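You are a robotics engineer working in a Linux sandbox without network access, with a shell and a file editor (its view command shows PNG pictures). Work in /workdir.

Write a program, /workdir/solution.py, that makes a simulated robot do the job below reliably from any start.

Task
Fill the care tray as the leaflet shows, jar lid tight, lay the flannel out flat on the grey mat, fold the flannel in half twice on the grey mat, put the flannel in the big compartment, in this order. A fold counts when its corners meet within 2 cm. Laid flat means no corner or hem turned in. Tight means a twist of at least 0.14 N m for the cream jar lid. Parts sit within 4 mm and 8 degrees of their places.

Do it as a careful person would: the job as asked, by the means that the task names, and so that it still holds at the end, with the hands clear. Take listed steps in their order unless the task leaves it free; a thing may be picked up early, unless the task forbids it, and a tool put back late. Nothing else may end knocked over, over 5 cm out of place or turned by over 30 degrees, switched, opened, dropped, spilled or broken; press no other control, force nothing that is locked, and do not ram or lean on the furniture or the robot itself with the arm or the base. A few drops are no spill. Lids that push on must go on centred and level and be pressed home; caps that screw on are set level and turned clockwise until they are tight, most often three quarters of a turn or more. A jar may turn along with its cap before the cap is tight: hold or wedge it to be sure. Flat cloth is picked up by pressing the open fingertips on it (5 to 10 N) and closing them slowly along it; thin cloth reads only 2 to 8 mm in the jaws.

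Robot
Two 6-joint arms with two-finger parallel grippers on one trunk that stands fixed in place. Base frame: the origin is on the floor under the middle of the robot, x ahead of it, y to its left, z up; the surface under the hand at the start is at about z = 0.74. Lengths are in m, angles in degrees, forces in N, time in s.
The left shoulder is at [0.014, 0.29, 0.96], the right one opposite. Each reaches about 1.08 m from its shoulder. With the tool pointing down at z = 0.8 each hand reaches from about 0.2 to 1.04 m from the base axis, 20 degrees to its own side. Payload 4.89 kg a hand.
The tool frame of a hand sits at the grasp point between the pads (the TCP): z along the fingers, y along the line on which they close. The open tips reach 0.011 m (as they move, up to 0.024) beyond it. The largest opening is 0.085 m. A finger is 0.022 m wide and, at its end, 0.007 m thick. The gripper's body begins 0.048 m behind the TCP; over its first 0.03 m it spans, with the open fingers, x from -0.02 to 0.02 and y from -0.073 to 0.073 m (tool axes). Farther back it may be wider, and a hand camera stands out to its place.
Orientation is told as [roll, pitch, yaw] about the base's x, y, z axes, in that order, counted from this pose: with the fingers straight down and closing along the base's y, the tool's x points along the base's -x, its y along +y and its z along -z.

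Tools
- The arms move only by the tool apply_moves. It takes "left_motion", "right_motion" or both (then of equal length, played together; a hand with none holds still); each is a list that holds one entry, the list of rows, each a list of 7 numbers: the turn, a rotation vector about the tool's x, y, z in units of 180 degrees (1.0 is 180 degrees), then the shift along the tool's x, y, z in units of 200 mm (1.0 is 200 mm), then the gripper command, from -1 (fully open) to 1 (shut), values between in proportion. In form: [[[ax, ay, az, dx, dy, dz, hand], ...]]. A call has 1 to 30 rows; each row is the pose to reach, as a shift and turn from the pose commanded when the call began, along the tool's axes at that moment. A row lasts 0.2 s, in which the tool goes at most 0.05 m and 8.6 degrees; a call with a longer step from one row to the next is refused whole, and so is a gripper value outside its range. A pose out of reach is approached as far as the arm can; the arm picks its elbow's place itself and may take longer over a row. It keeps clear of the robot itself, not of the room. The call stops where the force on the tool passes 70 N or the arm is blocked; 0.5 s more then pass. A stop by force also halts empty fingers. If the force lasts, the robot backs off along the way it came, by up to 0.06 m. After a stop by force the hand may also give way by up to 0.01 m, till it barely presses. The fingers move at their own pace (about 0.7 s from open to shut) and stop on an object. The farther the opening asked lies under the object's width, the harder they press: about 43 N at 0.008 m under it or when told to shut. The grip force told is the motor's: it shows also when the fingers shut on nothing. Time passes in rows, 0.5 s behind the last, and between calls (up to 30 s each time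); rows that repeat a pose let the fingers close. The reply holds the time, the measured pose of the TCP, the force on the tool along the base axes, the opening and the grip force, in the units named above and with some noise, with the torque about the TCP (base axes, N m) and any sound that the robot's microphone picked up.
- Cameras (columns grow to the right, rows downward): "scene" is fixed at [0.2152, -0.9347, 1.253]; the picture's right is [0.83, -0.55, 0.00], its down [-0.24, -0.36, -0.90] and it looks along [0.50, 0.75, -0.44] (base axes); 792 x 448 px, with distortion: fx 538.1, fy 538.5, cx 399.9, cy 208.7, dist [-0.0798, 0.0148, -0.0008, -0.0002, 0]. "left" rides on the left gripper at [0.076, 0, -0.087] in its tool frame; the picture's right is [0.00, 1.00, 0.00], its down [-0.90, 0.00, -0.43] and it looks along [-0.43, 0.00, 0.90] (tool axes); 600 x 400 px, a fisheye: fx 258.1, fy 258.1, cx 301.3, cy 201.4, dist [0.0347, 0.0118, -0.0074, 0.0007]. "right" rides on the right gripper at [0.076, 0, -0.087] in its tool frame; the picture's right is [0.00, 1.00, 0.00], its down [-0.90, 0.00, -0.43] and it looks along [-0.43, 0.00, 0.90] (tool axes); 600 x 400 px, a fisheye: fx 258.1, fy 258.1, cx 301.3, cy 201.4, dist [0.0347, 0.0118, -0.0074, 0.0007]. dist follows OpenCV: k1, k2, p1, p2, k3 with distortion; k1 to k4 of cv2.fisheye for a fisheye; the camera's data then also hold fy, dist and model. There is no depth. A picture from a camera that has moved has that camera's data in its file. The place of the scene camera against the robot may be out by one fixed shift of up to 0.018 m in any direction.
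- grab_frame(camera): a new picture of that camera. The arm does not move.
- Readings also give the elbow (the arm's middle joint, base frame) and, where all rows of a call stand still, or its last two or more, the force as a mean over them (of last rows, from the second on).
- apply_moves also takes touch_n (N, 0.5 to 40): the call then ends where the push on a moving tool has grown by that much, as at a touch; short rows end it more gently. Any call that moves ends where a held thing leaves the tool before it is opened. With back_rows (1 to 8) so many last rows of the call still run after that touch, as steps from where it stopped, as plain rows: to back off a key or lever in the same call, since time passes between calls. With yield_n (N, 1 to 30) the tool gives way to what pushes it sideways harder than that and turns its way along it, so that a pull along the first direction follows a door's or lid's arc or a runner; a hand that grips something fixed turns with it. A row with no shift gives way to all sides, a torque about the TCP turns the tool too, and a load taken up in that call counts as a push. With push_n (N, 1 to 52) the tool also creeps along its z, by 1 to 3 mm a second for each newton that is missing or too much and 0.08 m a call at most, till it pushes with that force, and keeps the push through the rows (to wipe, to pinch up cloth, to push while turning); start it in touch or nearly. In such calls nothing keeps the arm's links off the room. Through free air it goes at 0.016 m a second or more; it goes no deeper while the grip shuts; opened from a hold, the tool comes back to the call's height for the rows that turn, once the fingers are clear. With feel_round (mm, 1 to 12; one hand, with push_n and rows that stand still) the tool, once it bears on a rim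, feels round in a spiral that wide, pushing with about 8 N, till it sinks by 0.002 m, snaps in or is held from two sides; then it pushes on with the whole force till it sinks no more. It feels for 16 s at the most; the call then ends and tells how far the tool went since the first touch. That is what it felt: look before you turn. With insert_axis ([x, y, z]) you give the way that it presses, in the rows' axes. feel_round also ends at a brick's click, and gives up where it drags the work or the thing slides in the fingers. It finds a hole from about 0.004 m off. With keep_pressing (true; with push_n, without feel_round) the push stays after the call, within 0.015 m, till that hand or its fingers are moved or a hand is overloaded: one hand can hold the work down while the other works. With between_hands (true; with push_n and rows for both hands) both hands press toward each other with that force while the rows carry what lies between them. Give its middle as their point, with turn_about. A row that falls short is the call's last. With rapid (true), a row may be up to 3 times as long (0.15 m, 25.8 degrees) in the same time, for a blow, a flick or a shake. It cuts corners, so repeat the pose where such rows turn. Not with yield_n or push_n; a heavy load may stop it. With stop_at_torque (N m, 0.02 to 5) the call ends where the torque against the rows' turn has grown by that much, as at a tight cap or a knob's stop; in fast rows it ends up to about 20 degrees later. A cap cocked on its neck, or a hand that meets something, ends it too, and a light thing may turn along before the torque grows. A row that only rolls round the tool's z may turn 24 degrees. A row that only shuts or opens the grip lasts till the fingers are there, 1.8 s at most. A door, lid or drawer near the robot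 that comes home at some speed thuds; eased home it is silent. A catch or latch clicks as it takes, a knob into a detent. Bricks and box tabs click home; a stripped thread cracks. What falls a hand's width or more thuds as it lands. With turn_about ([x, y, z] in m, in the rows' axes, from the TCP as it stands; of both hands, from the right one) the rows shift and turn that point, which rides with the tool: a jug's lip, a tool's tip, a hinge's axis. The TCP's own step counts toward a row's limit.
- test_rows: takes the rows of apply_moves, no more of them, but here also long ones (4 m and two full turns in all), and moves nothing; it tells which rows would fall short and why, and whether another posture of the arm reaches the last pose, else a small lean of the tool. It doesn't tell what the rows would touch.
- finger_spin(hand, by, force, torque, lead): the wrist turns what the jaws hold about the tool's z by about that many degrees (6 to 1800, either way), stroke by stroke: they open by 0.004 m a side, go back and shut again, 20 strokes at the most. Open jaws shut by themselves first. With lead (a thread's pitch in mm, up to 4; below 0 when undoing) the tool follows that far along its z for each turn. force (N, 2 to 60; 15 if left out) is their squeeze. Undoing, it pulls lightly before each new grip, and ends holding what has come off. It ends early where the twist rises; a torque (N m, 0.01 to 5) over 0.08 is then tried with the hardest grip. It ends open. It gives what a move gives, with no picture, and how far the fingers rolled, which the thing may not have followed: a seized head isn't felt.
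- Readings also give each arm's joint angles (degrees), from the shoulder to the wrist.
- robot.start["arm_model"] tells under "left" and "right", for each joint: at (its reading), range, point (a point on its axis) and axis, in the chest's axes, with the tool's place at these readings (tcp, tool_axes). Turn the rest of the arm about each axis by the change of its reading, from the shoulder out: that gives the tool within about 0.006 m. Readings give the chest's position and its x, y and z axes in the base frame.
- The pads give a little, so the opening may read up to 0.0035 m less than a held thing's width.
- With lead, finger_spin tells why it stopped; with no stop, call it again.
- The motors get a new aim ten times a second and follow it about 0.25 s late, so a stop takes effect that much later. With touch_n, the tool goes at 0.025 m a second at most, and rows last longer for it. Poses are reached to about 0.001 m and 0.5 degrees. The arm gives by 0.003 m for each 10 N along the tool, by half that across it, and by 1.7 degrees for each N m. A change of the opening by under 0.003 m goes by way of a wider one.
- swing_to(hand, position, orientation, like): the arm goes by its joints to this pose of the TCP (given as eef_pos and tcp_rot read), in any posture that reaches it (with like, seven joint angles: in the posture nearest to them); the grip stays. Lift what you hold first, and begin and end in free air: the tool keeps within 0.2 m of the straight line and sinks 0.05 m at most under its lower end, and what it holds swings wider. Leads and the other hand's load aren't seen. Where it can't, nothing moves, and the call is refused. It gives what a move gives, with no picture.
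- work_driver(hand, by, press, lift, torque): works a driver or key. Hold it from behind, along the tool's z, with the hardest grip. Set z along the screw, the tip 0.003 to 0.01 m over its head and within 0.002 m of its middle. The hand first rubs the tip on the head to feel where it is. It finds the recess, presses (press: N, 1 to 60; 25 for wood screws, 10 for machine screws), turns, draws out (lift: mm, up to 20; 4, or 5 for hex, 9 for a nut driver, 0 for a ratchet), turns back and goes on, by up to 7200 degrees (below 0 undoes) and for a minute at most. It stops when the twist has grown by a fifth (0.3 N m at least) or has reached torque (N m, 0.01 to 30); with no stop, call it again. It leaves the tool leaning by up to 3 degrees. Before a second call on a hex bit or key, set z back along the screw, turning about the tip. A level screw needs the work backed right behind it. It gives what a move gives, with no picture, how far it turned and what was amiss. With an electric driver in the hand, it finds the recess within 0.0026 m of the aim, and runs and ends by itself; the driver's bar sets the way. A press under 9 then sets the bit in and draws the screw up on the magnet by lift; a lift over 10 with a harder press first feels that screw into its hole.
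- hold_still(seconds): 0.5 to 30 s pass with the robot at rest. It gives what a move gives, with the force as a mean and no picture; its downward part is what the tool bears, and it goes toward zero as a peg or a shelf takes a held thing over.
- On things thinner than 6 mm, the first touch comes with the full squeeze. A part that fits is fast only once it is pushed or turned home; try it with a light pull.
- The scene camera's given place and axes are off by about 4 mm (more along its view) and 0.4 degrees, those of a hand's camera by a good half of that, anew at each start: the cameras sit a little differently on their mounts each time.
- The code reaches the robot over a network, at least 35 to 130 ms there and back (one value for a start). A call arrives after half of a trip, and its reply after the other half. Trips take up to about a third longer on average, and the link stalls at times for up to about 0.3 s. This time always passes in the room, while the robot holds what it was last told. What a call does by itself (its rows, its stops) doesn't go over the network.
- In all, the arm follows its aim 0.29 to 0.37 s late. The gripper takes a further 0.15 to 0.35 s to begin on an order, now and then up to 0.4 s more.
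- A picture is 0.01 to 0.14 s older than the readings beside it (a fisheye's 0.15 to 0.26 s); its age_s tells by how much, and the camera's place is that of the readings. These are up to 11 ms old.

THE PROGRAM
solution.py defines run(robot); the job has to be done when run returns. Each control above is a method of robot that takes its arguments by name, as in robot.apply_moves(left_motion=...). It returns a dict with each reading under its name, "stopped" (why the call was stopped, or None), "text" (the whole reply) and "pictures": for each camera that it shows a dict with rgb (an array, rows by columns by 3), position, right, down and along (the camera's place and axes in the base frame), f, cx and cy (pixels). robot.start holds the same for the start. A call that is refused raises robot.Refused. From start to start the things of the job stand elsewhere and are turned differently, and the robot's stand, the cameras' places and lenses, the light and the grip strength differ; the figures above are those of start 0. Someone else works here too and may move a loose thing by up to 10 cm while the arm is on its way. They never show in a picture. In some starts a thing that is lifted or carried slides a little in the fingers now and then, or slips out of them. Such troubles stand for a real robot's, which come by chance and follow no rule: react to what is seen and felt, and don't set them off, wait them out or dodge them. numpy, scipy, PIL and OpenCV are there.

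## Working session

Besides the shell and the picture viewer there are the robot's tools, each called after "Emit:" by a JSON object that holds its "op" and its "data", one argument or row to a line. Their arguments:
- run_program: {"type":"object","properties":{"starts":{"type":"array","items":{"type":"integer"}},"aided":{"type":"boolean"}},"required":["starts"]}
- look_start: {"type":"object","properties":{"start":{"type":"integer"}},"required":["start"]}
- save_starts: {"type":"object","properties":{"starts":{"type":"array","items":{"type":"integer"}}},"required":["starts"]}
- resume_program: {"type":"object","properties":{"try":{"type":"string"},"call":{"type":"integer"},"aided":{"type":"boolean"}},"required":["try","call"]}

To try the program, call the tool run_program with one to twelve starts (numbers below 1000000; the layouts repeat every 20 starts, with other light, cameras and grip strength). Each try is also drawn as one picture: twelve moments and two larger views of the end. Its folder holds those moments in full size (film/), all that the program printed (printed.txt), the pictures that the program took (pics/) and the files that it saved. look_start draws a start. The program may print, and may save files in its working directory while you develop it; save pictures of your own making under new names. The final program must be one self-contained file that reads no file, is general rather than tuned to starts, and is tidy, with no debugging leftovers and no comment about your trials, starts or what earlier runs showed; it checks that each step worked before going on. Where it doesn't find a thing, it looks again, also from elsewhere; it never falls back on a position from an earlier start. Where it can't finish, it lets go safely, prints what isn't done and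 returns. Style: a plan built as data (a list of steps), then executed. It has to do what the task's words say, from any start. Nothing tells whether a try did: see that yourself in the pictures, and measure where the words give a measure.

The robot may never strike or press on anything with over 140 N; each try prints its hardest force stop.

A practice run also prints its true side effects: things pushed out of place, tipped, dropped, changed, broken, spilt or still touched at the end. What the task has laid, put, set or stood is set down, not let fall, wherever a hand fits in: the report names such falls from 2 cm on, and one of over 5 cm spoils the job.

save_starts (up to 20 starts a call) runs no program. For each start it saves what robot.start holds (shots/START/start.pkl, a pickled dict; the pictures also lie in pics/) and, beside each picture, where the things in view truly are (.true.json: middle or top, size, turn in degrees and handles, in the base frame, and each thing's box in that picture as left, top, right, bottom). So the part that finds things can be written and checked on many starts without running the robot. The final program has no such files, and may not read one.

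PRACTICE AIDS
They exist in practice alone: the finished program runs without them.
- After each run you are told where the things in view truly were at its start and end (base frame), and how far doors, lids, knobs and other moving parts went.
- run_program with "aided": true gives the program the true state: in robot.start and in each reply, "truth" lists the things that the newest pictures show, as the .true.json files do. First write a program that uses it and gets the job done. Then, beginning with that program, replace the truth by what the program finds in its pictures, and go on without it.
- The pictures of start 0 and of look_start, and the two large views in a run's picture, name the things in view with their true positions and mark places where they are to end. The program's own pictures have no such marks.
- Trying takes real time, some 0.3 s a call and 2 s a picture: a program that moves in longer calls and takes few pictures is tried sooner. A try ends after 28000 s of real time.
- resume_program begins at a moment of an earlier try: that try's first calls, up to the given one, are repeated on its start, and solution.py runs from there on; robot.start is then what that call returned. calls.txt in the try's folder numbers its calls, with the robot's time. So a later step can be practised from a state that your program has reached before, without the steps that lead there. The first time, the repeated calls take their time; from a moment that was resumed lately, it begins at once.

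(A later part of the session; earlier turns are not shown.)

```bash
cd /workdir && cat src/e_cloth.py | sed -n 360,700p
```

```text
                away = unit(arms.pose("left").xy - arms.pose("right").xy)
                arms.move(0.02, **{hand: [arms.pose(hand).shifted(at(0.03 * SIDE[hand] * away, 0.03))] for hand in HANDS})
            job.park(*others)
            if holder:
                draw_out(job, holder)
            return
    raise Trouble("the hands cannot get clear")


def put_cloth_down(job):
    """After a mishap: sees that nothing of the flannel is left in or on the fingers."""
    free_hands(job)
    for hand in HANDS:
        job.park(*HANDS)
        if clings(job, hand):
            pull_off(job, hand)


# ---------------------------------------------------------------- laying the flannel flat

def drag_out(job, tip, bite):
    """Hangs the flannel from one tip and draws it out; a deep bite takes only the uppermost layer."""
    hand = hand_for(job, tip.xy)
    job.park(OTHER[hand])
    pinch(job, {hand: Nip(tip.xy + bite * tip.inward, across(tip.inward), 0.034)})
    draw_out(job, hand)


def spread(job, cloth, tips, neat):
    """Lifts the flannel by two tips, pulls it taut between them and draws it out over the mat.

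    A neat spread takes a clean hem just inside its corners, lays it down the way it lay and smooths the pleats out.
    Gives the two places at which it let go.
    """
    left, right = sorted(tips, key=lambda tip: -tip.xy[1])
    along = unit(left.xy - right.xy)
    inward = across(along) * np.sign(across(along) @ (cloth.middle - left.xy))
    nips = {}
    for hand, tip in zip(HANDS, (left, right)):
        sideways = -SIDE[hand] * along
        side_hem = cloth.edge_at(tip.xy + 0.02 * sideways + 0.013 * inward, sideways)
        hem = cloth.edge_at(side_hem + 0.024 * sideways, inward)
        nips[hand] = (Nip(hem + 0.013 * inward, sideways, 0.032, 0.5) if neat
                      else Nip(tip.xy + 0.018 * tip.inward, across(tip.inward), 0.034))
    line = Line(job, nips)
    way = heading(180 if neat and inward[0] > 0 else 0)
    lane = job.mat.xy + (0, 0.005 if neat else 0.04)
    if way[0] < 0:
        back, ahead = 0.16, 0.135
    else:
        back, ahead = min(0.26 if neat else 0.33, lane[0] - 0.35), 0.1 if neat else 0.115
    start, end, length = lane - back * way, lane + ahead * way, back + ahead
    ramp = [(0.0, 0.258), (length - 0.255, 0.228)] if neat else [(0.0, 0.28), (length - 0.17, 0.155)]
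    high = ramp[0][1] + (0.03 if neat else 0.05)
    line.span -= 0.008
    line.move(0.04, *(line.at(line.middle + share ** 1.5 * (start - line.middle), 0.035 + share * (high - 0.035),
                              (1 - share ** 2) * line.turn) for share in np.linspace(0, 1, 5)))
    line.pull_taut(start, high)
    line.span -= 0.006
    line.move(0.03, *(line.at(start + distance * way, height) for distance, height in ramp),
              line.at(end - 0.05 * way, 0.03), line.at(end, 0.004))
    places = [job.arms.pose(hand).xy for hand in HANDS]
    if neat:
        unpinch(job, nips, neat)
    else:
        let_go(job, HANDS)
    return places


def within_grasp(job, hand, xy):
    """Whether a hand gets down there, clear of the tray and of the leaflet behind the mat."""
    return (job.room_beside_tray(xy) > 0.035 and xy[0] < job.mat.p[0] + MAT_SIZE[0] / 2 + 0.005
            and np.linalg.norm(xy - job.arms.shoulder[hand][:2]) < 0.97)


def best_pair(job, cloth, shunned, held):
    """The two tips that are most likely the ends of one hem, and how far they are from looking so."""
    best = (np.inf, None)
    for a in cloth.tips:
        for b in cloth.tips:
            length = np.linalg.norm(a.xy - b.xy)
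            along = unit(a.xy - b.xy)
            if not (0.78 * CLOTH < length < 1.25 * CLOTH and along[1] > 0.6
                    and within_grasp(job, "left", a.xy) and within_grasp(job, "right", b.xy)):
                continue
            side = (cloth.points - a.xy) @ across(along)
            beyond = min((side > 0.005).mean(), (side < -0.005).mean())
            cost = abs(length - CLOTH) / 0.02 + beyond / 0.04 + max(0, abs(along[0]) - 0.5)
            cost += sum(max(0, abs(tip.angle - 90) - 8) / 25 + min(tip.rough, 30) / 25 + 2 * shunned(tip) for tip in (a, b))
            cost += 3 * (bool(held) and np.linalg.norm(np.subtract(held, (a.xy, b.xy)), axis=1).max() < 0.065)
            if cost < best[0]:
                best = (cost, (a, b))
    return best


def best_tip(job, cloth, shunned, angle):
    """The tip within grasp that is nearest to that angle; where there is none, a spot that is clear of the tray's walls."""
    tips = [tip for tip in cloth.tips if within_grasp(job, hand_for(job, tip.xy), tip.xy)]
    if tips:
        return min(tips, key=lambda tip: abs(tip.angle - angle) + 40 * shunned(tip) + 40 * (tip.xy[1] > job.mat.p[1] + 0.15))
    depth = cv2.distanceTransform(cloth.mask, cv2.DIST_L2, 3)[cloth.mask > 0] * cloth.chart.cell
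    local = job.tray.inverse().carry(np.c_[cloth.points, np.zeros(len(depth))])[:, :2] - COMPARTMENT[:2]
    room = np.maximum(job.room_beside_tray(cloth.points), (COMPARTMENT_SIZE / 2 - np.abs(local)).min(1))
    return Tip(cloth.points[np.minimum(depth, room - 0.015).argmax()] - 0.016 * heading(0), 180, heading(0), 0)


def spread_out(job, cloth):
    """Whether the whole square shows, all of it on the mat."""
    box, size = cloth.box(job.mat.yaw)
    corners = job.mat.inverse().carry(np.c_[cloth.corners(box.yaw), np.zeros(4)])[:, :2]
    return cloth.share > 0.96 and size.min() > CLOTH - 0.014 and (np.abs(corners) < MAT_SIZE / 2 - 0.003).all()


def smooth_corners(job, cloth, lenient):
    """Irons the flannel square along its diagonals; tells whether it then lies flat."""
    before = np.inf
    for attempt in range(6):
        corners, flaws = cloth.flaws(job.mat.yaw)
        square = corners + flaws
        diagonals = np.linalg.norm(square[2:] - square[:2], axis=1)
        short = diagonals.max() - diagonals
        shortest = cloth.side_lengths(job.mat.yaw).min()
        outward = np.array([unit(corner - cloth.middle) for corner in corners])
        flaws -= outward * np.minimum((flaws * outward).sum(1, keepdims=True), 0)
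        sizes = np.linalg.norm(flaws, axis=1)
        blunt = cloth.blunt(job.mat.yaw)
        if sizes.max() > 0.03 or not spread_out(job, cloth):
            break
        poor = sizes > 0.013 if lenient else (sizes > 0.007) | blunt
        whole = cloth.share > 1.0 and shortest > CLOTH - 0.003
        if attempt and whole and not poor.any() and short.max() < 0.004 + 0.001 * attempt:
            return True
        amiss = sizes[poor].sum() + 0.01 * (blunt & poor).sum() + 2 * max(CLOTH - 0.003 - shortest, 0) + 0.004 * (not whole)
        if amiss > max(before - 0.004, 0):
            break
        ways = [unit(flaw + 0.006 * out) for flaw, out in zip(flaws, outward)]
        for k in np.argsort(short):
            ends = dict(zip(HANDS, (1, 3) if k else (2, 0)))
            if not attempt or not whole or poor[k::2].any() or short[k] > 0.004:
                iron(job, {hand: (corners[end] - 0.02 * outward[end], ways[end]) for hand, end in ends.items()},
                     min(0.004 + short[k], 0.017))
        before = amiss or np.inf
        cloth = see_cloth(job, cloth.middle)
    return False


def unfold(job):
    """Opens folds that did not come out well, by the corners of the uppermost layer."""
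    folds, job.folds = job.folds, 0
    cloth = see_cloth(job, job.cloth.middle, 0.3)
    tips = cloth.corner_tips(job.lengthwise)
    if folds == 1:
        spread(job, cloth, tips[1:3], True)
    else:
        drag_out(job, tips[2], 0.04)


def lay_flat(job):
    """Works the flannel out, round by round, until the whole square lies smooth on the mat."""
    middle = job.mat.xy + ((0, 0.26) if job.cloth is None else (-0.03, 0.03))
    missed, held, shares, neat_spreads = [], [], [], 0

    def shunned(tip):
        return sum(np.linalg.norm(tip.xy - xy) < 0.015 for xy in missed)

    if job.folds:
        unfold(job)
    for attempt in range(24):
        cloth = see_cloth(job, middle)
        middle, tips = job.mat.xy + (-0.03, 0.03), []
        try:
            lenient = attempt > 18 or not job.patient
            if (neat_spreads or not attempt) and spread_out(job, cloth) and smooth_corners(job, cloth, lenient):
                return
            cloth = job.cloth
            shares = [*shares, cloth.share] if cloth.share < 0.8 else []
            stalled = len(shares) > 3 and max(shares[-3:]) < max(shares[:-3]) + 0.06
            cost, tips = best_pair(job, cloth, shunned, held)
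            tucked = spread_out(job, cloth) and cloth.blunt(job.mat.yaw).any()
            if cloth.share > 0.9 and neat_spreads > (0 if tucked else 1):
                tips, neat_spreads = cloth.corner_tips(job.mat.yaw)[:2], 0
                held = spread(job, cloth, tips, False)
            elif cost > 9 or cloth.share < 0.3 or stalled:
                tips, neat_spreads = [best_tip(job, cloth, shunned, 90 * stalled)], 0
                shares, held = [] if stalled else shares, []
                drag_out(job, *tips, 0.036 if stalled else 0.016)
            else:
                neat = cloth.share > (0.55 if all(abs(tip.angle - 90) < 20 for tip in tips) else 0.8)
                neat_spreads = neat_spreads + 1 if neat else 0
                held = spread(job, cloth, tips, neat)
            missed = []
        except Trouble:
            missed += [tip.xy for tip in tips or []]
            put_cloth_down(job)
    raise Trouble("the flannel does not lie flat")


# ---------------------------------------------------------------- folding the flannel

SPINE = 20                  # the bearing at which the first fold is laid: both arms can work on it there


def hang_in_half(job, line, turn, way, end, end_height, roll=0.0):
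    """Lifts the cloth by a line, so that it hangs in half, and lays it down so; the leading half ends underneath.

    It comes down on a shallow slope, which drags the hems back instead of tucking them under.
    """
    folds, job.folds = job.folds, 0
    high, start = CLOTH / 2 + 0.017, end - 0.21 * way
    line.move(0.02, *(line.at(line.middle + share * (start - line.middle), high, line.turn + share * (turn - line.turn))
                      for share in np.linspace(0, 1, 8)))
    line.move(0.015, line.at(start + 0.005 * way, 0.126, turn, roll=roll), line.at(start + 0.09 * way, 0.08, turn, roll=roll),
              line.at(end - 0.04 * way, 0.027, turn, 20 * way), line.at(end, end_height, turn, 20 * way))
    let_go(job, HANDS, 0.015 * way)
    job.folds, job.lengthwise = folds + 1, SPINE
    return see_cloth(job, end - 0.06 * way, 0.28)


def fold_once(job):
    """Folds the square by the middles of its side hems."""
    cloth = see_cloth(job, job.cloth.middle, 0.33)
    if not spread_out(job, cloth):
        raise Trouble("the flannel no longer lies flat on the mat")
    box, _ = cloth.box(job.mat.yaw)
    forward, left = box.R[:2, 0], box.R[:2, 1]
    corners, flaws = cloth.flaws(box.yaw)
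    near_right, near_left, far_left, far_right = corners + flaws / 2
    nips = {}
    for hand, far, near in (("left", far_left, near_left), ("right", far_right, near_right)):
        inward = -SIDE[hand] * left
        nips[hand] = Nip(cloth.edge_at((far + near) / 2, inward) + 0.014 * inward, forward, 0.034)
    way = heading(SPINE - 90)
    cloth = hang_in_half(job, Line(job, nips), SPINE - 90, way, job.mat.xy + (-0.01, 0) + 0.062 * way, 0.007)
    excess = cloth.extent(SPINE) - (CLOTH, CLOTH / 2)
    if not 0.47 < cloth.share < 0.6:
        raise Trouble("the flannel did not fold in half")
    if not (cloth.share > 0.5 and (excess <= (0.016, 0.011)).all()):
        raise Untidy("the corners of the first fold may not meet")


def check_square(job, cloth):
    """A corner that misses the others makes the folded square longer over all, or one of its sides."""
    if not 0.23 < cloth.share < 0.31:
        raise Trouble("the flannel is not folded in four")
    if not (cloth.extent(job.lengthwise).max() <= CLOTH / 2 + 0.016 and np.ptp(cloth.side_lengths(job.lengthwise)) <= 0.013):
        raise Untidy("the corners of the second fold may not meet")


def cloth_on_lines(view, hem, box, lengths, depths):
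    """On lines that run along the strip, that far in from its open side: how much of each shows cloth on the mat."""
    points = [[at(hem + a * box.R[:2, 0] - b * box.R[:2, 1], MAT_TOP + 0.003) for a in lengths] for b in depths]
    return is_cloth(view.sample(view.project(points))).mean(1)


def open_side(cloth):
    """The strip's rectangle and the middle of its open side."""
    box, _ = cloth.box(SPINE)
    along, left = box.R[:2, 0], box.R[:2, 1]
    inside = cloth.edge_at(box.xy, -left) - 0.018 * left
    return box, cloth.edge_at((cloth.edge_at(inside, along) + cloth.edge_at(inside, -along)) / 2, -left)


def unevenness(view, hem, box):
    """How much farther from that place the strip's far end lies than its near end."""
    lengths, depths = np.arange(0.07, 0.16, 0.001), np.linspace(0.008, 0.028, 6)
    return 0.09 * np.median(cloth_on_lines(view, hem, box, lengths, depths) - cloth_on_lines(view, hem, box, -lengths, depths))


def fold_again(job):
    """Folds the strip by its middle. At the open side the left hand slides the upper layer back to get at the lower one.

    After a short lift the ends must have slid in alike, or the layers hang from different places.
    """
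    aim = -0.003
    for attempt in range(3):
        cloth = see_cloth(job, job.cloth.middle, 0.28) if attempt else job.cloth
        box, hem = open_side(cloth)
        along, left = box.R[:2, 0], box.R[:2, 1]
        spine = cloth.edge_at(box.xy - 0.002 * along, left)
        nips = {"left": Nip(hem + aim * along - 0.0155 * left, along, 0.026, tipping=28 * left, slide=0.012),
                "right": Nip(spine + 0.012 * left, along, 0.026, tipping=-15 * left)}
        line = Line(job, nips)
        line.move(0.02, line.at(line.middle, 0.045, line.turn))
        view = job.view("left")
        left_behind = cloth_on_lines(view, hem, box, np.linspace(-0.008, 0.008, 9), np.linspace(0.008, 0.03, 9)).mean() > 0.15
        uneven = unevenness(view, hem, box)
        if not left_behind and abs(uneven + 0.002) < 0.008:
            return check_square(job, hang_in_half(job, line, box.yaw, -along, job.mat.xy - 0.1 * along, 0.014, 3))
        line.move(0.01, line.at(line.middle, 0.008, line.turn))
        unpinch(job, nips)
        aim = aim if left_behind else 0.004 * np.sign(uneven) - 0.001
    raise Trouble("the two layers were not caught alike")


def take_by_spine(job):
    """Pinches the last fold of the square so that the jaws hold the inner layers too; gives the way to the loose hems."""
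    for reach, aside in ((0.0245, 0.0), (0.0245, 0.014), (0.0225, -0.014), (0.027, 0.006), (0.035, -0.006)):
        cloth = see_cloth(job, job.cloth.middle, 0.28)
        box, _ = cloth.box(SPINE)
        inward = box.R[:2, 0]
        spine = cloth.edge_at(box.xy + aside * across(inward), inward)
        nips = {"right": Nip(spine + (reach - 0.005) / 2 * inward, inward, reach + 0.005, 0.58, -8 * inward, SPINE - 90)}
        job.park("left")
        pinch(job, nips)
        if 0.0026 < job.arms.width("right") < 0.0055:
            return inward
        unpinch(job, nips)
    raise Trouble("the layers of the folded flannel were not all caught")


def stow(job):
    """Carries the folded flannel by its spine and draws it over the tray's wall into the big compartment."""
    arms = job.arms
    job.park("left")
    find_tray_again(job)
    inward = take_by_spine(job)
    yaw = wrap(job.tray.yaw, 90)
    way, middle = heading(yaw - 90), job.tray.carry(COMPARTMENT)[:2]
    wall, rim = middle - way * TRAY_SIZE[0] / 2, job.tray.p[2] + RIM

    def past_wall(distance, height, lean=0):
        return fingertips_at(arms, "right", at(wall + distance * way, rim + height), leant(lean * way) @ yawed(yaw) @ DOWN)

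    job.folds = 0
    here = arms.pose("right")
    arms.go("right", upright(here.xy + 0.02 * inward, 0.84, here.yaw), upright(here.xy + 0.05 * inward, 0.92, here.yaw),
            past_wall(-0.05, 0.135), step=0.025)
    arms.go("right", past_wall(-0.04, 0.105), past_wall(0.0, 0.105), past_wall(0.044, 0.088, 7.5), past_wall(0.078, 0.048, 15),
            past_wall(0.114, 0.01, 15), past_wall(0.146, COMPARTMENT_FLOOR - RIM + 0.011, 15), step=0.012)
    if not holding_cloth(job, "right"):
        raise Trouble("the flannel slipped out of the fingers")
    let_go(job, ["right"])
    job.folds, job.lengthwise = 2, yaw + 90
    cloth = see_cloth(job, middle, 0.28)
    if (np.abs((cloth.outline - middle) @ job.tray.R[:2, :2]) > COMPARTMENT_SIZE / 2 + 0.003).any():
        raise Trouble("the flannel is not inside the big compartment")
    check_square(job, cloth)
```

```bash
cd /workdir && cat src/a_base.py && cat dev/devlib.py
```

```text
"""Fill the shoe care tray as its leaflet shows, then flatten, fold and stow the flannel."""
from collections import Counter, namedtuple
from contextlib import suppress
from dataclasses import dataclass, field

import cv2
import numpy as np
from scipy.ndimage import gaussian_filter
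from scipy.optimize import differential_evolution, least_squares, minimize
from scipy.spatial.transform import Rotation

TABLE = 0.74
HANDS = ("left", "right")
OTHER = {"left": "right", "right": "left"}
SIDE = {"left": 1.0, "right": -1.0}
UP = np.array([0.0, 0.0, 1.0])


class Trouble(Exception):
    """Something did not go as intended."""


class Blocked(Trouble):
    """A hand did not get to where it was sent."""


class Untidy(Trouble):
    """A step was carried out, but its result is not as neat as it should be."""


# ---------------------------------------------------------------- geometry

def between(values, low, high):
    return (values > low) & (values < high)


def unit(v):
    return np.asarray(v, float) / max(np.linalg.norm(v), 1e-9)


def across(v):
    """The plane vector v, turned left by a right angle."""
    return np.array([-v[1], v[0]])


def heading(degrees):
    return np.array([np.cos(np.radians(degrees)), np.sin(np.radians(degrees))])


def bearing(v):
    return float(np.degrees(np.arctan2(v[1], v[0])))


def wrap(degrees, period=360.0):
    return (degrees + period / 2) % period - period / 2


def at(xy, z):
    return np.array([xy[0], xy[1], z], float)


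def turned(rotvec):
    return Rotation.from_rotvec(rotvec).as_matrix()


def yawed(degrees):
    return turned(UP * np.radians(degrees))


def angle_between(a, b):
    return float(np.degrees(Rotation.from_matrix(a.T @ b).magnitude()))


class Pose(namedtuple("Pose", "p R")):
    """A place and three axes."""

    def __matmul__(self, other):
        return Pose(self.p + self.R @ other.p, self.R @ other.R)

    def inverse(self):
        return Pose(-self.R.T @ self.p, self.R.T)

    def carry(self, points):
        return np.asarray(points, float) @ self.R.T + self.p

    def shifted(self, by):
        return Pose(self.p + by, self.R)

    def nudged(self, six):
        """Shifted by six[:3] and turned by six[3:], both in its own axes."""
        return self @ Pose(np.asarray(six[:3], float), turned(six[3:]))

    def toward(self, other, share):
        """Part of the way to the other pose; the yaw never passes 180 degrees, where the wrist ends."""
        spin = other.yaw - self.yaw
        tilt = Rotation.from_matrix(self.R.T @ yawed(-spin) @ other.R).as_rotvec()
        return Pose(self.p + share * (other.p - self.p), yawed(share * spin) @ self.R @ turned(share * tilt))

    def turn_to(self, other):
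        """How many degrees of turning that way takes."""
        return 4 * max(angle_between(self.toward(other, k / 4).R, self.toward(other, (k + 1) / 4).R) for k in range(4))

    @property
    def xy(self):
        return self.p[:2]

    @property
    def yaw(self):
        """The turn about the vertical, read off the y axis so that it also suits a tool."""
        return wrap(bearing(self.R[:2, 1]) - 90)


# ---------------------------------------------------------------- the arms

DOWN = np.diag([-1.0, 1.0, -1.0])
OPEN, SHUT = 0.085, 0.0
TIP = 0.023                 # from the grasp point to the tips of nearly shut fingers
ARM_FOLDED, ARM_STRETCHED = 0.165, 0.810
WRIST_LINK, WRIST_OFFSET, WRIST_HEIGHT = 0.1, 0.134, 0.242


def upright(xy, z, yaw=0.0):
    """The tool pose with the fingers straight down."""
    return Pose(at(xy, z), yawed(yaw) @ DOWN)


class Arms:
    """Moves the hands through poses given in the base frame and keeps the newest readings."""

    def __init__(self, robot):
        self.robot = robot
        self.readings = dict(robot.start)
        self.opening = {hand: OPEN for hand in HANDS}
        chest = np.array(robot.start["chest position"])
        self.shoulder = {hand: chest + robot.start["arm_model"][hand]["point"][0] for hand in HANDS}

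    def call(self, control, **arguments):
        try:
            reply = getattr(self.robot, control)(**arguments)
        except self.robot.Refused as refusal:
            raise Blocked(f"{control} was refused: {refusal}") from refusal
        self.readings.update(reply)
        return reply

    def pose(self, hand):
        turn = Rotation.from_euler("xyz", self.readings[hand + "_tcp_rot"], degrees=True)
        return Pose(np.array(self.readings[hand + "_eef_pos"], float), turn.as_matrix() @ DOWN)

    def width(self, hand):
        return self.readings[hand + "_width"]

    def force(self, hand):
        return np.array(self.readings[hand + "_force"], float)

    def stretch(self, hand, pose):
        """The distance from shoulder to wrist for a pose with the fingers more or less down."""
        wrist = pose.p - WRIST_HEIGHT * pose.R[:, 2] - self.shoulder[hand]
        out = np.sqrt(max(wrist[:2] @ wrist[:2] - WRIST_OFFSET ** 2, 0.0))
        lean = pose.R[:2, 2] @ unit(wrist[:2])
        return np.hypot(out - WRIST_LINK * np.sqrt(1 - lean ** 2), wrist[2] - WRIST_LINK * lean)

    def reaches(self, hand, pose):
        return ARM_FOLDED <= self.stretch(hand, pose) <= ARM_STRETCHED

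    def leaning(self, hand, pose):
        """The pose, with the fingers leant outward or inward as far as it takes to reach it."""
        axis = at(across(unit(pose.xy - self.shoulder[hand][:2])), 0) * np.sign(0.5 - self.stretch(hand, pose))
        for degrees in range(0, 46):
            leant = Pose(pose.p, turned(axis * np.radians(degrees)) @ pose.R)
            if self.reaches(hand, leant):
                break
        return leant

    def rows(self, hand, origin, poses):
        """(pose, opening) pairs as the rows of a call that begins at origin."""
        rows = []
        for pose, opening in poses:
            step = origin.inverse() @ pose
            turn = Rotation.from_matrix(step.R).as_rotvec() / np.pi
            rows.append([*map(float, turn), *map(float, step.p / 0.2), float(1 - 2 * opening / OPEN)])
        return {hand + "_motion": [rows]}

    def track(self, paths, step):
        """Paths of equal length, cut into rows. An entry is a pose or a new opening."""
        now = {hand: (self.pose(hand), self.opening[hand]) for hand in paths}
        track = {hand: [] for hand in paths}
        for entries in zip(*paths.values()):
            goal = {hand: (entry, now[hand][1]) if isinstance(entry, Pose) else (now[hand][0], entry)
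                    for hand, entry in zip(paths, entries)}
            count = 1 + int(max(max(np.linalg.norm(goal[hand][0].p - now[hand][0].p) / step,
                                    now[hand][0].turn_to(goal[hand][0]) / 8.0) for hand in paths))
            for hand in paths:
                track[hand] += [(now[hand][0].toward(goal[hand][0], (k + 1) / count), goal[hand][1])
                                for k in range(count)]
            now = goal
        return track

    def move(self, step=0.045, **paths):
        """Free motion of one hand or both; raises Blocked unless they arrive."""
        track = self.track(paths, step)
        for first in range(0, len(next(iter(track.values()))), 30):
            part = {hand: poses[first:first + 30] for hand, poses in track.items()}
            reply = self.play(part)
            for hand, poses in part.items():
                now, goal = self.pose(hand), poses[-1][0]
                if reply["stopped"] or np.linalg.norm(now.p - goal.p) > 0.012 or angle_between(now.R, goal.R) > 4:
                    raise Blocked(reply["stopped"] or f"the {hand} hand fell short")

    def play(self, track, **options):
        for hand, poses in track.items():
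            options.update(self.rows(hand, self.pose(hand), poses))
            self.opening[hand] = poses[-1][1]
        return self.call("apply_moves", **options)

    def go(self, hand, *path, step=0.045):
        self.move(step, **{hand: path})

    def settle(self, hand, pose):
        """Goes to a pose and takes out what error is left."""
        for _ in range(3):
            self.go(hand, pose)
            now = self.pose(hand)
            if np.linalg.norm(now.p - pose.p) < 0.0005 and angle_between(now.R, pose.R) < 0.4:
                break

    def feel(self, hand, *path, step=0.004, **options):
        """One call that may end at a touch; tells why it stopped, if it did."""
        track = self.track({hand: path}, step)
        return self.play({hand: track[hand][:30]}, **options)["stopped"]



# ---- development only
import pickle, time, os, sys
class Spy:
    """Logs every call into log.txt and keeps the pictures."""
    def __init__(s, robot):
        s.r = robot; s.start = robot.start; s.Refused = robot.Refused; s.n = 0; s.read = {k: v for k, v in robot.start.items() if k != 'pictures'}; s.truth = {t['name']: t for t in robot.start.get('truth') or []}
    def __getattr__(s, name):
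        def f(**kw):
            t = time.time(); rep = getattr(s.r, name)(**kw)
            if name != 'test_rows': s.n += 1
            for th in rep.get('truth') or []: s.truth[th['name']] = th
            s.read.update({k: v for k, v in rep.items() if k != 'pictures'})
            if name == 'grab_frame':
                pickle.dump({'pic': dict(rep['pictures'][kw['camera']]), 'cam': kw['camera'], 'read': s.read}, open('p%03d.pkl' % s.n, 'wb'))
                log('#%d pic %s' % (s.n, kw['camera']), fltxt(rep))
            elif name == 'test_rows': log('   test', rep['text'][:150])
            else:
                hs = [h for h in HANDS if h + '_motion' in kw or kw.get('hand') == h]
                extra = [l for l in rep['text'].split('\n') if not l.startswith(('clock', 'left_', 'right_', 'chest', 'left joints', 'right joints'))]
                log('#%d %s t=%.0f' % (s.n, name[:5], rep['clock']), {k: v for k, v in kw.items() if 'motion' not in k} or '', *['%s %s %s F%s w%.4f' % (h[0], rep[h + '_eef_pos'], rep[h + '_tcp_rot'], rep[h + '_force'], rep[h + '_width']) for h in hs], *[e.replace('the force on the tool changed by as much as was asked; the commanded pose now lies on the row\'s line, as far along as the tool got', 'touch') for e in extra])
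            return rep
        return f
def fltxt(rep):
    for t in rep.get('truth') or []:
        if t['name'] == 'flannel': return 'FL %s open %s top %s' % (t['own_corners'], t['lies_open'], t['top_z'])
    return ''
def log(*a):
    with open('log.txt', 'a') as f: print(*[np.round(x * 1.0, 4).tolist() if isinstance(x, (np.ndarray, float)) else x for x in a], file=f)
def variant():
    import fcntl
    with open('/workdir/dev/queue', 'r+') as f:
        fcntl.flock(f, fcntl.LOCK_EX); L = f.read().strip().split('\n'); f.seek(0); f.truncate(); f.write('\n'.join(L[1:]) + '\n')
    log('VARIANT', L[0]); return eval(L[0])
def load_view(f, mount=np.zeros(6)):
    d = pickle.load(open(f, 'rb')); r = d['read']; h = d['cam']
    tool = Pose(np.array(r[h + '_eef_pos']), Rotation.from_euler('xyz', r[h + '_tcp_rot'], degrees=True).as_matrix() @ DOWN)
    v = View(d['pic'], tool, r[h + '_width'], mount); v.truth = {t['name']: t for t in r.get('truth') or []}; v.hand = h; return v
def chart_image(ch): return np.ascontiguousarray(np.clip(ch.rgb * (0.35 + 0.65 * ch.seen[..., None]), 0, 255).astype(np.uint8)[::-1, ::-1, ::-1])
def chart_px(ch, p): return (int(round(ch.rgb.shape[1] - 1 - (p[1] - ch.low[1]) / ch.cell)), int(round(ch.rgb.shape[0] - 1 - (p[0] - ch.low[0]) / ch.cell)))
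SHOWN = [0]; STORY = []
def show(job, cloth, tag, pair=None):
    ch = cloth.chart; im = chart_image(ch); t = job.arms.robot.truth.get('flannel')
    for tip in cloth.tips:
        cv2.circle(im, chart_px(ch, tip.xy), 3, (255, 0, 0), -1); cv2.putText(im, '%d/%d' % (tip.angle, tip.rough), chart_px(ch, tip.xy), 0, 0.45, (255, 255, 255), 1)
    for k in range(0, len(pair or []), 2): cv2.line(im, chart_px(ch, pair[k].xy), chart_px(ch, pair[min(k + 1, len(pair) - 1)].xy), (255, 0, 255), 1 if len(pair) > 1 else 9)
    txt = '%s s%.2f' % (tag, cloth.share)
    if t:
        c = np.array(t['own_corners'])
        for q in c: cv2.circle(im, chart_px(ch, q), 2, (0, 0, 255), -1)
        txt += ' o%.2f' % t['lies_open']
        D = np.linalg.norm(c[:, None] - c[None], axis=-1); d = np.sort(D[np.triu_indices(4, 1)])
        if tag == 'fold1': txt += ' gap %d %d' % tuple(d[:2] * 1000)
        if tag in ('fold2', 'stowed'): txt += ' gap %d' % (d[-1] * 1000)
        if tag in ('fold1', 'fold2', 'stowed'):
            b = cloth.box(20 if tag != 'stowed' else wrap(job.tray.yaw, 90) + 90)[0]; loc = np.round(((c - c.mean(0)) @ b.R) * 1000).astype(int); log('LOC', tag, loc.tolist(), np.round(cloth.box(20)[1] * 1000)); STORY.append(str(loc.tolist()).replace(' ', ''))
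    x, y = chart_px(ch, cloth.middle); r = 200; im = cv2.copyMakeBorder(im, r, r, r, r, cv2.BORDER_CONSTANT)[y:y + 2 * r, x:x + 2 * r].copy()
    cv2.putText(im, txt, (5, 390), 0, 0.6, (0, 0, 0), 4); cv2.putText(im, txt, (5, 390), 0, 0.6, (255, 255, 255), 1)
    cv2.imwrite('c%02d.png' % SHOWN[0], im); SHOWN[0] += 1
    STORY.append(txt)
    log('SHOW', job.arms.robot.n, txt, fltxt({'truth': [t] if t else []}))
def start_number(): return int(os.getcwd().split('start')[-1])
def snap(job, cam, xy=None): pass
def peek(job, hand):
    if hand == "scene":
        rgb = job.arms.call("grab_frame", camera=hand)["pictures"][hand]["rgb"]; im = cv2.resize(np.ascontiguousarray(rgb[40:240, 260:460, ::-1]), (400, 400)); cv2.imwrite("c%02d.png" % SHOWN[0], im); SHOWN[0] += 1; return
    rgb = job.arms.call('grab_frame', camera=hand)['pictures'][hand]['rgb']; im = np.ascontiguousarray(rgb[:, 100:500, ::-1])
    cv2.putText(im, '%s w%.1f' % (hand, job.arms.width(hand) * 1e3), (5, 20), 0, 0.7, (255, 255, 255), 2)
    cv2.imwrite('c%02d.png' % SHOWN[0], im); SHOWN[0] += 1
def own_sheet(cols=6, scale=0.8):
    import glob; sys.path.insert(0, '/workdir/dev'); from mont import mont
    fs = sorted(glob.glob('c??.png'))
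    if fs: mont(fs, cols, '/workdir/view/e.png', scale)
def err(job, part, pose):
    t = job.arms.robot.truth.get(part.name)
    if not t: return ''
    e = (pose.carry((0, 0, part.height / 2)) - t['centre']) * 1e3
    return 'ERR %s yaw %.0f tilt %s' % (np.round(e @ yawed(job.arms.pose('right').yaw), 1).tolist(), wrap(pose.yaw - t['yaw'], part.symmetry) if part.symmetry else 0, t['tilt'])

def glance(view, points, tag):
    im = np.ascontiguousarray(np.clip(view.rgb, 0, 255).astype(np.uint8)[..., ::-1]); px = view.project(points)
    for q in px[[0, -1]][:, [0, -1]].reshape(-1, 2): cv2.circle(im, (int(q[0]), int(q[1])), 2, (0, 0, 255), -1)
    im = np.ascontiguousarray(im[:, 100:500]); cv2.putText(im, tag, (5, 390), 0, 0.6, (255, 255, 255), 1)
    cv2.imwrite('c%02d.png' % SHOWN[0], im); SHOWN[0] += 1; STORY.append(tag); log('SHOW', 0, tag, 's0')


import traceback, dataclasses
def wrapped(name, before=None, after=None):
    f = globals()[name]
    def g(job, *a, **k):
        if before: safe(before, job, *a)
        r = f(job, *a, **k)
        if after: safe(after, job, r, *a)
        return r
    globals()[name] = g
def safe(f, *a):
    try: f(*a)
    except Exception: log('DEVERR', traceback.format_exc()[-300:].replace('\n', ' | '))
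def now(job): return 't%d' % job.arms.readings['clock']
def truth_of(job, part):
    t = job.arms.robot.truth.get(part.name)
    return t and {k: t[k] for k in ('centre', 'yaw', 'tilt')}
def solid_pic(job, r, part, views, xy):
    pose, strength = r; ims = []
    for v in views:
        im = np.ascontiguousarray(np.clip(v.rgb, 0, 255).astype(np.uint8)[..., ::-1]); px = v.project(pose.carry(part.solid))
        cv2.polylines(im, [cv2.convexHull(np.int32(px))], True, (0, 0, 255), 1); c = np.int32(v.project(pose.p))
        im = cv2.copyMakeBorder(im, 100, 100, 100, 100, cv2.BORDER_CONSTANT)[np.clip(c[1], 0, 399) + 30:, np.clip(c[0], 0, 599) + 30:][:140, :140]; ims.append(im)
    cv2.imwrite('f%02d.png' % FITS[0], np.hstack(ims)); FITS[0] += 1
    t = truth_of(job, part)
    log('SOLID', job.arms.robot.n, part.name, 'str %.2f' % strength, 'tilt %.0f yaw %.0f' % (np.degrees(np.arccos(pose.R[2, 2])), pose.yaw), 'err', t and np.round((pose.p - t['centre']) * 1e3).tolist(), t)
FITS = [0]; TOUCH = [0]
def instrument():
    wrapped('spread', lambda job, cloth, tips, neat: show(job, cloth, 'N' if neat else 'R', tips))
    wrapped('drag_out', lambda job, tip, bite: show(job, job.cloth, 'D%d' % (bite * 1e3), [tip]))
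    wrapped('iron', lambda job, *a: show(job, job.cloth, 'iron'))
    wrapped('touch_down', lambda *a: TOUCH.__setitem__(0, TOUCH[0] + 1))
    wrapped('pinch', lambda *a: TOUCH.__setitem__(0, 0), lambda job, r, nips: log('PINCH', TOUCH[0], *['%s%.1f' % (h[0], job.arms.width(h) * 1e3) for h in nips]))
    wrapped('put_cloth_down', lambda job: log('PUTDOWN', now(job), repr(sys.exc_info()[1])[:110]))
    wrapped('pull_off', lambda job, hand: log('CLINGS', hand))
    wrapped('hang_in_half', None, lambda job, r, *a: show(job, r, 'fold%d' % job.folds))
    wrapped('check_square', lambda job, cloth: (job.room_beside_tray(cloth.middle) == 0 and show(job, cloth, 'stowed'), log('SQUARE', cloth.extent(job.lengthwise), cloth.side_lengths(job.lengthwise))))
    wrapped('sight', None, lambda job, r, part: log('SIGHT', part.name, err(job, part, r[0])))
    wrapped('feel_top', None, lambda job, r, part, h: log('TOP', part.name, '%.1f' % (r * 1e3)))
    wrapped('fit_solid', None, solid_pic)
    wrapped('fetch', lambda job, part, pose, turns: log('FETCH', part.name, turns))
    wrapped('search', lambda job, part: log('SEARCH', part.name))
def logged_step(step):
    def act_of(f):
        def act(job, *things):
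            log('STEP', f.__name__, *[p.name for p in things], now(job))
            try: f(job, *things)
            except Exception as e:
                log('TROUBLE', now(job), type(e).__name__, e, '' if isinstance(e, Trouble) else traceback.format_exc()[-600:].replace('\n', ' | ')); raise
            if f.__name__ == 'find_mat': log('mat', job.mat.p, job.mat.yaw, job.mount_error['left'])
            if f.__name__ in ('find_tray', 'clear_mat'): log('tray', job.tray.p, job.tray.yaw, job.mount_error['right'])
            if f.__name__ == 'lay_flat': safe(show, job, job.cloth, 'FLAT')
        return act
    return dataclasses.replace(step, act=act_of(step.act), mend=tuple(map(act_of, step.mend)))
final_run = run
```

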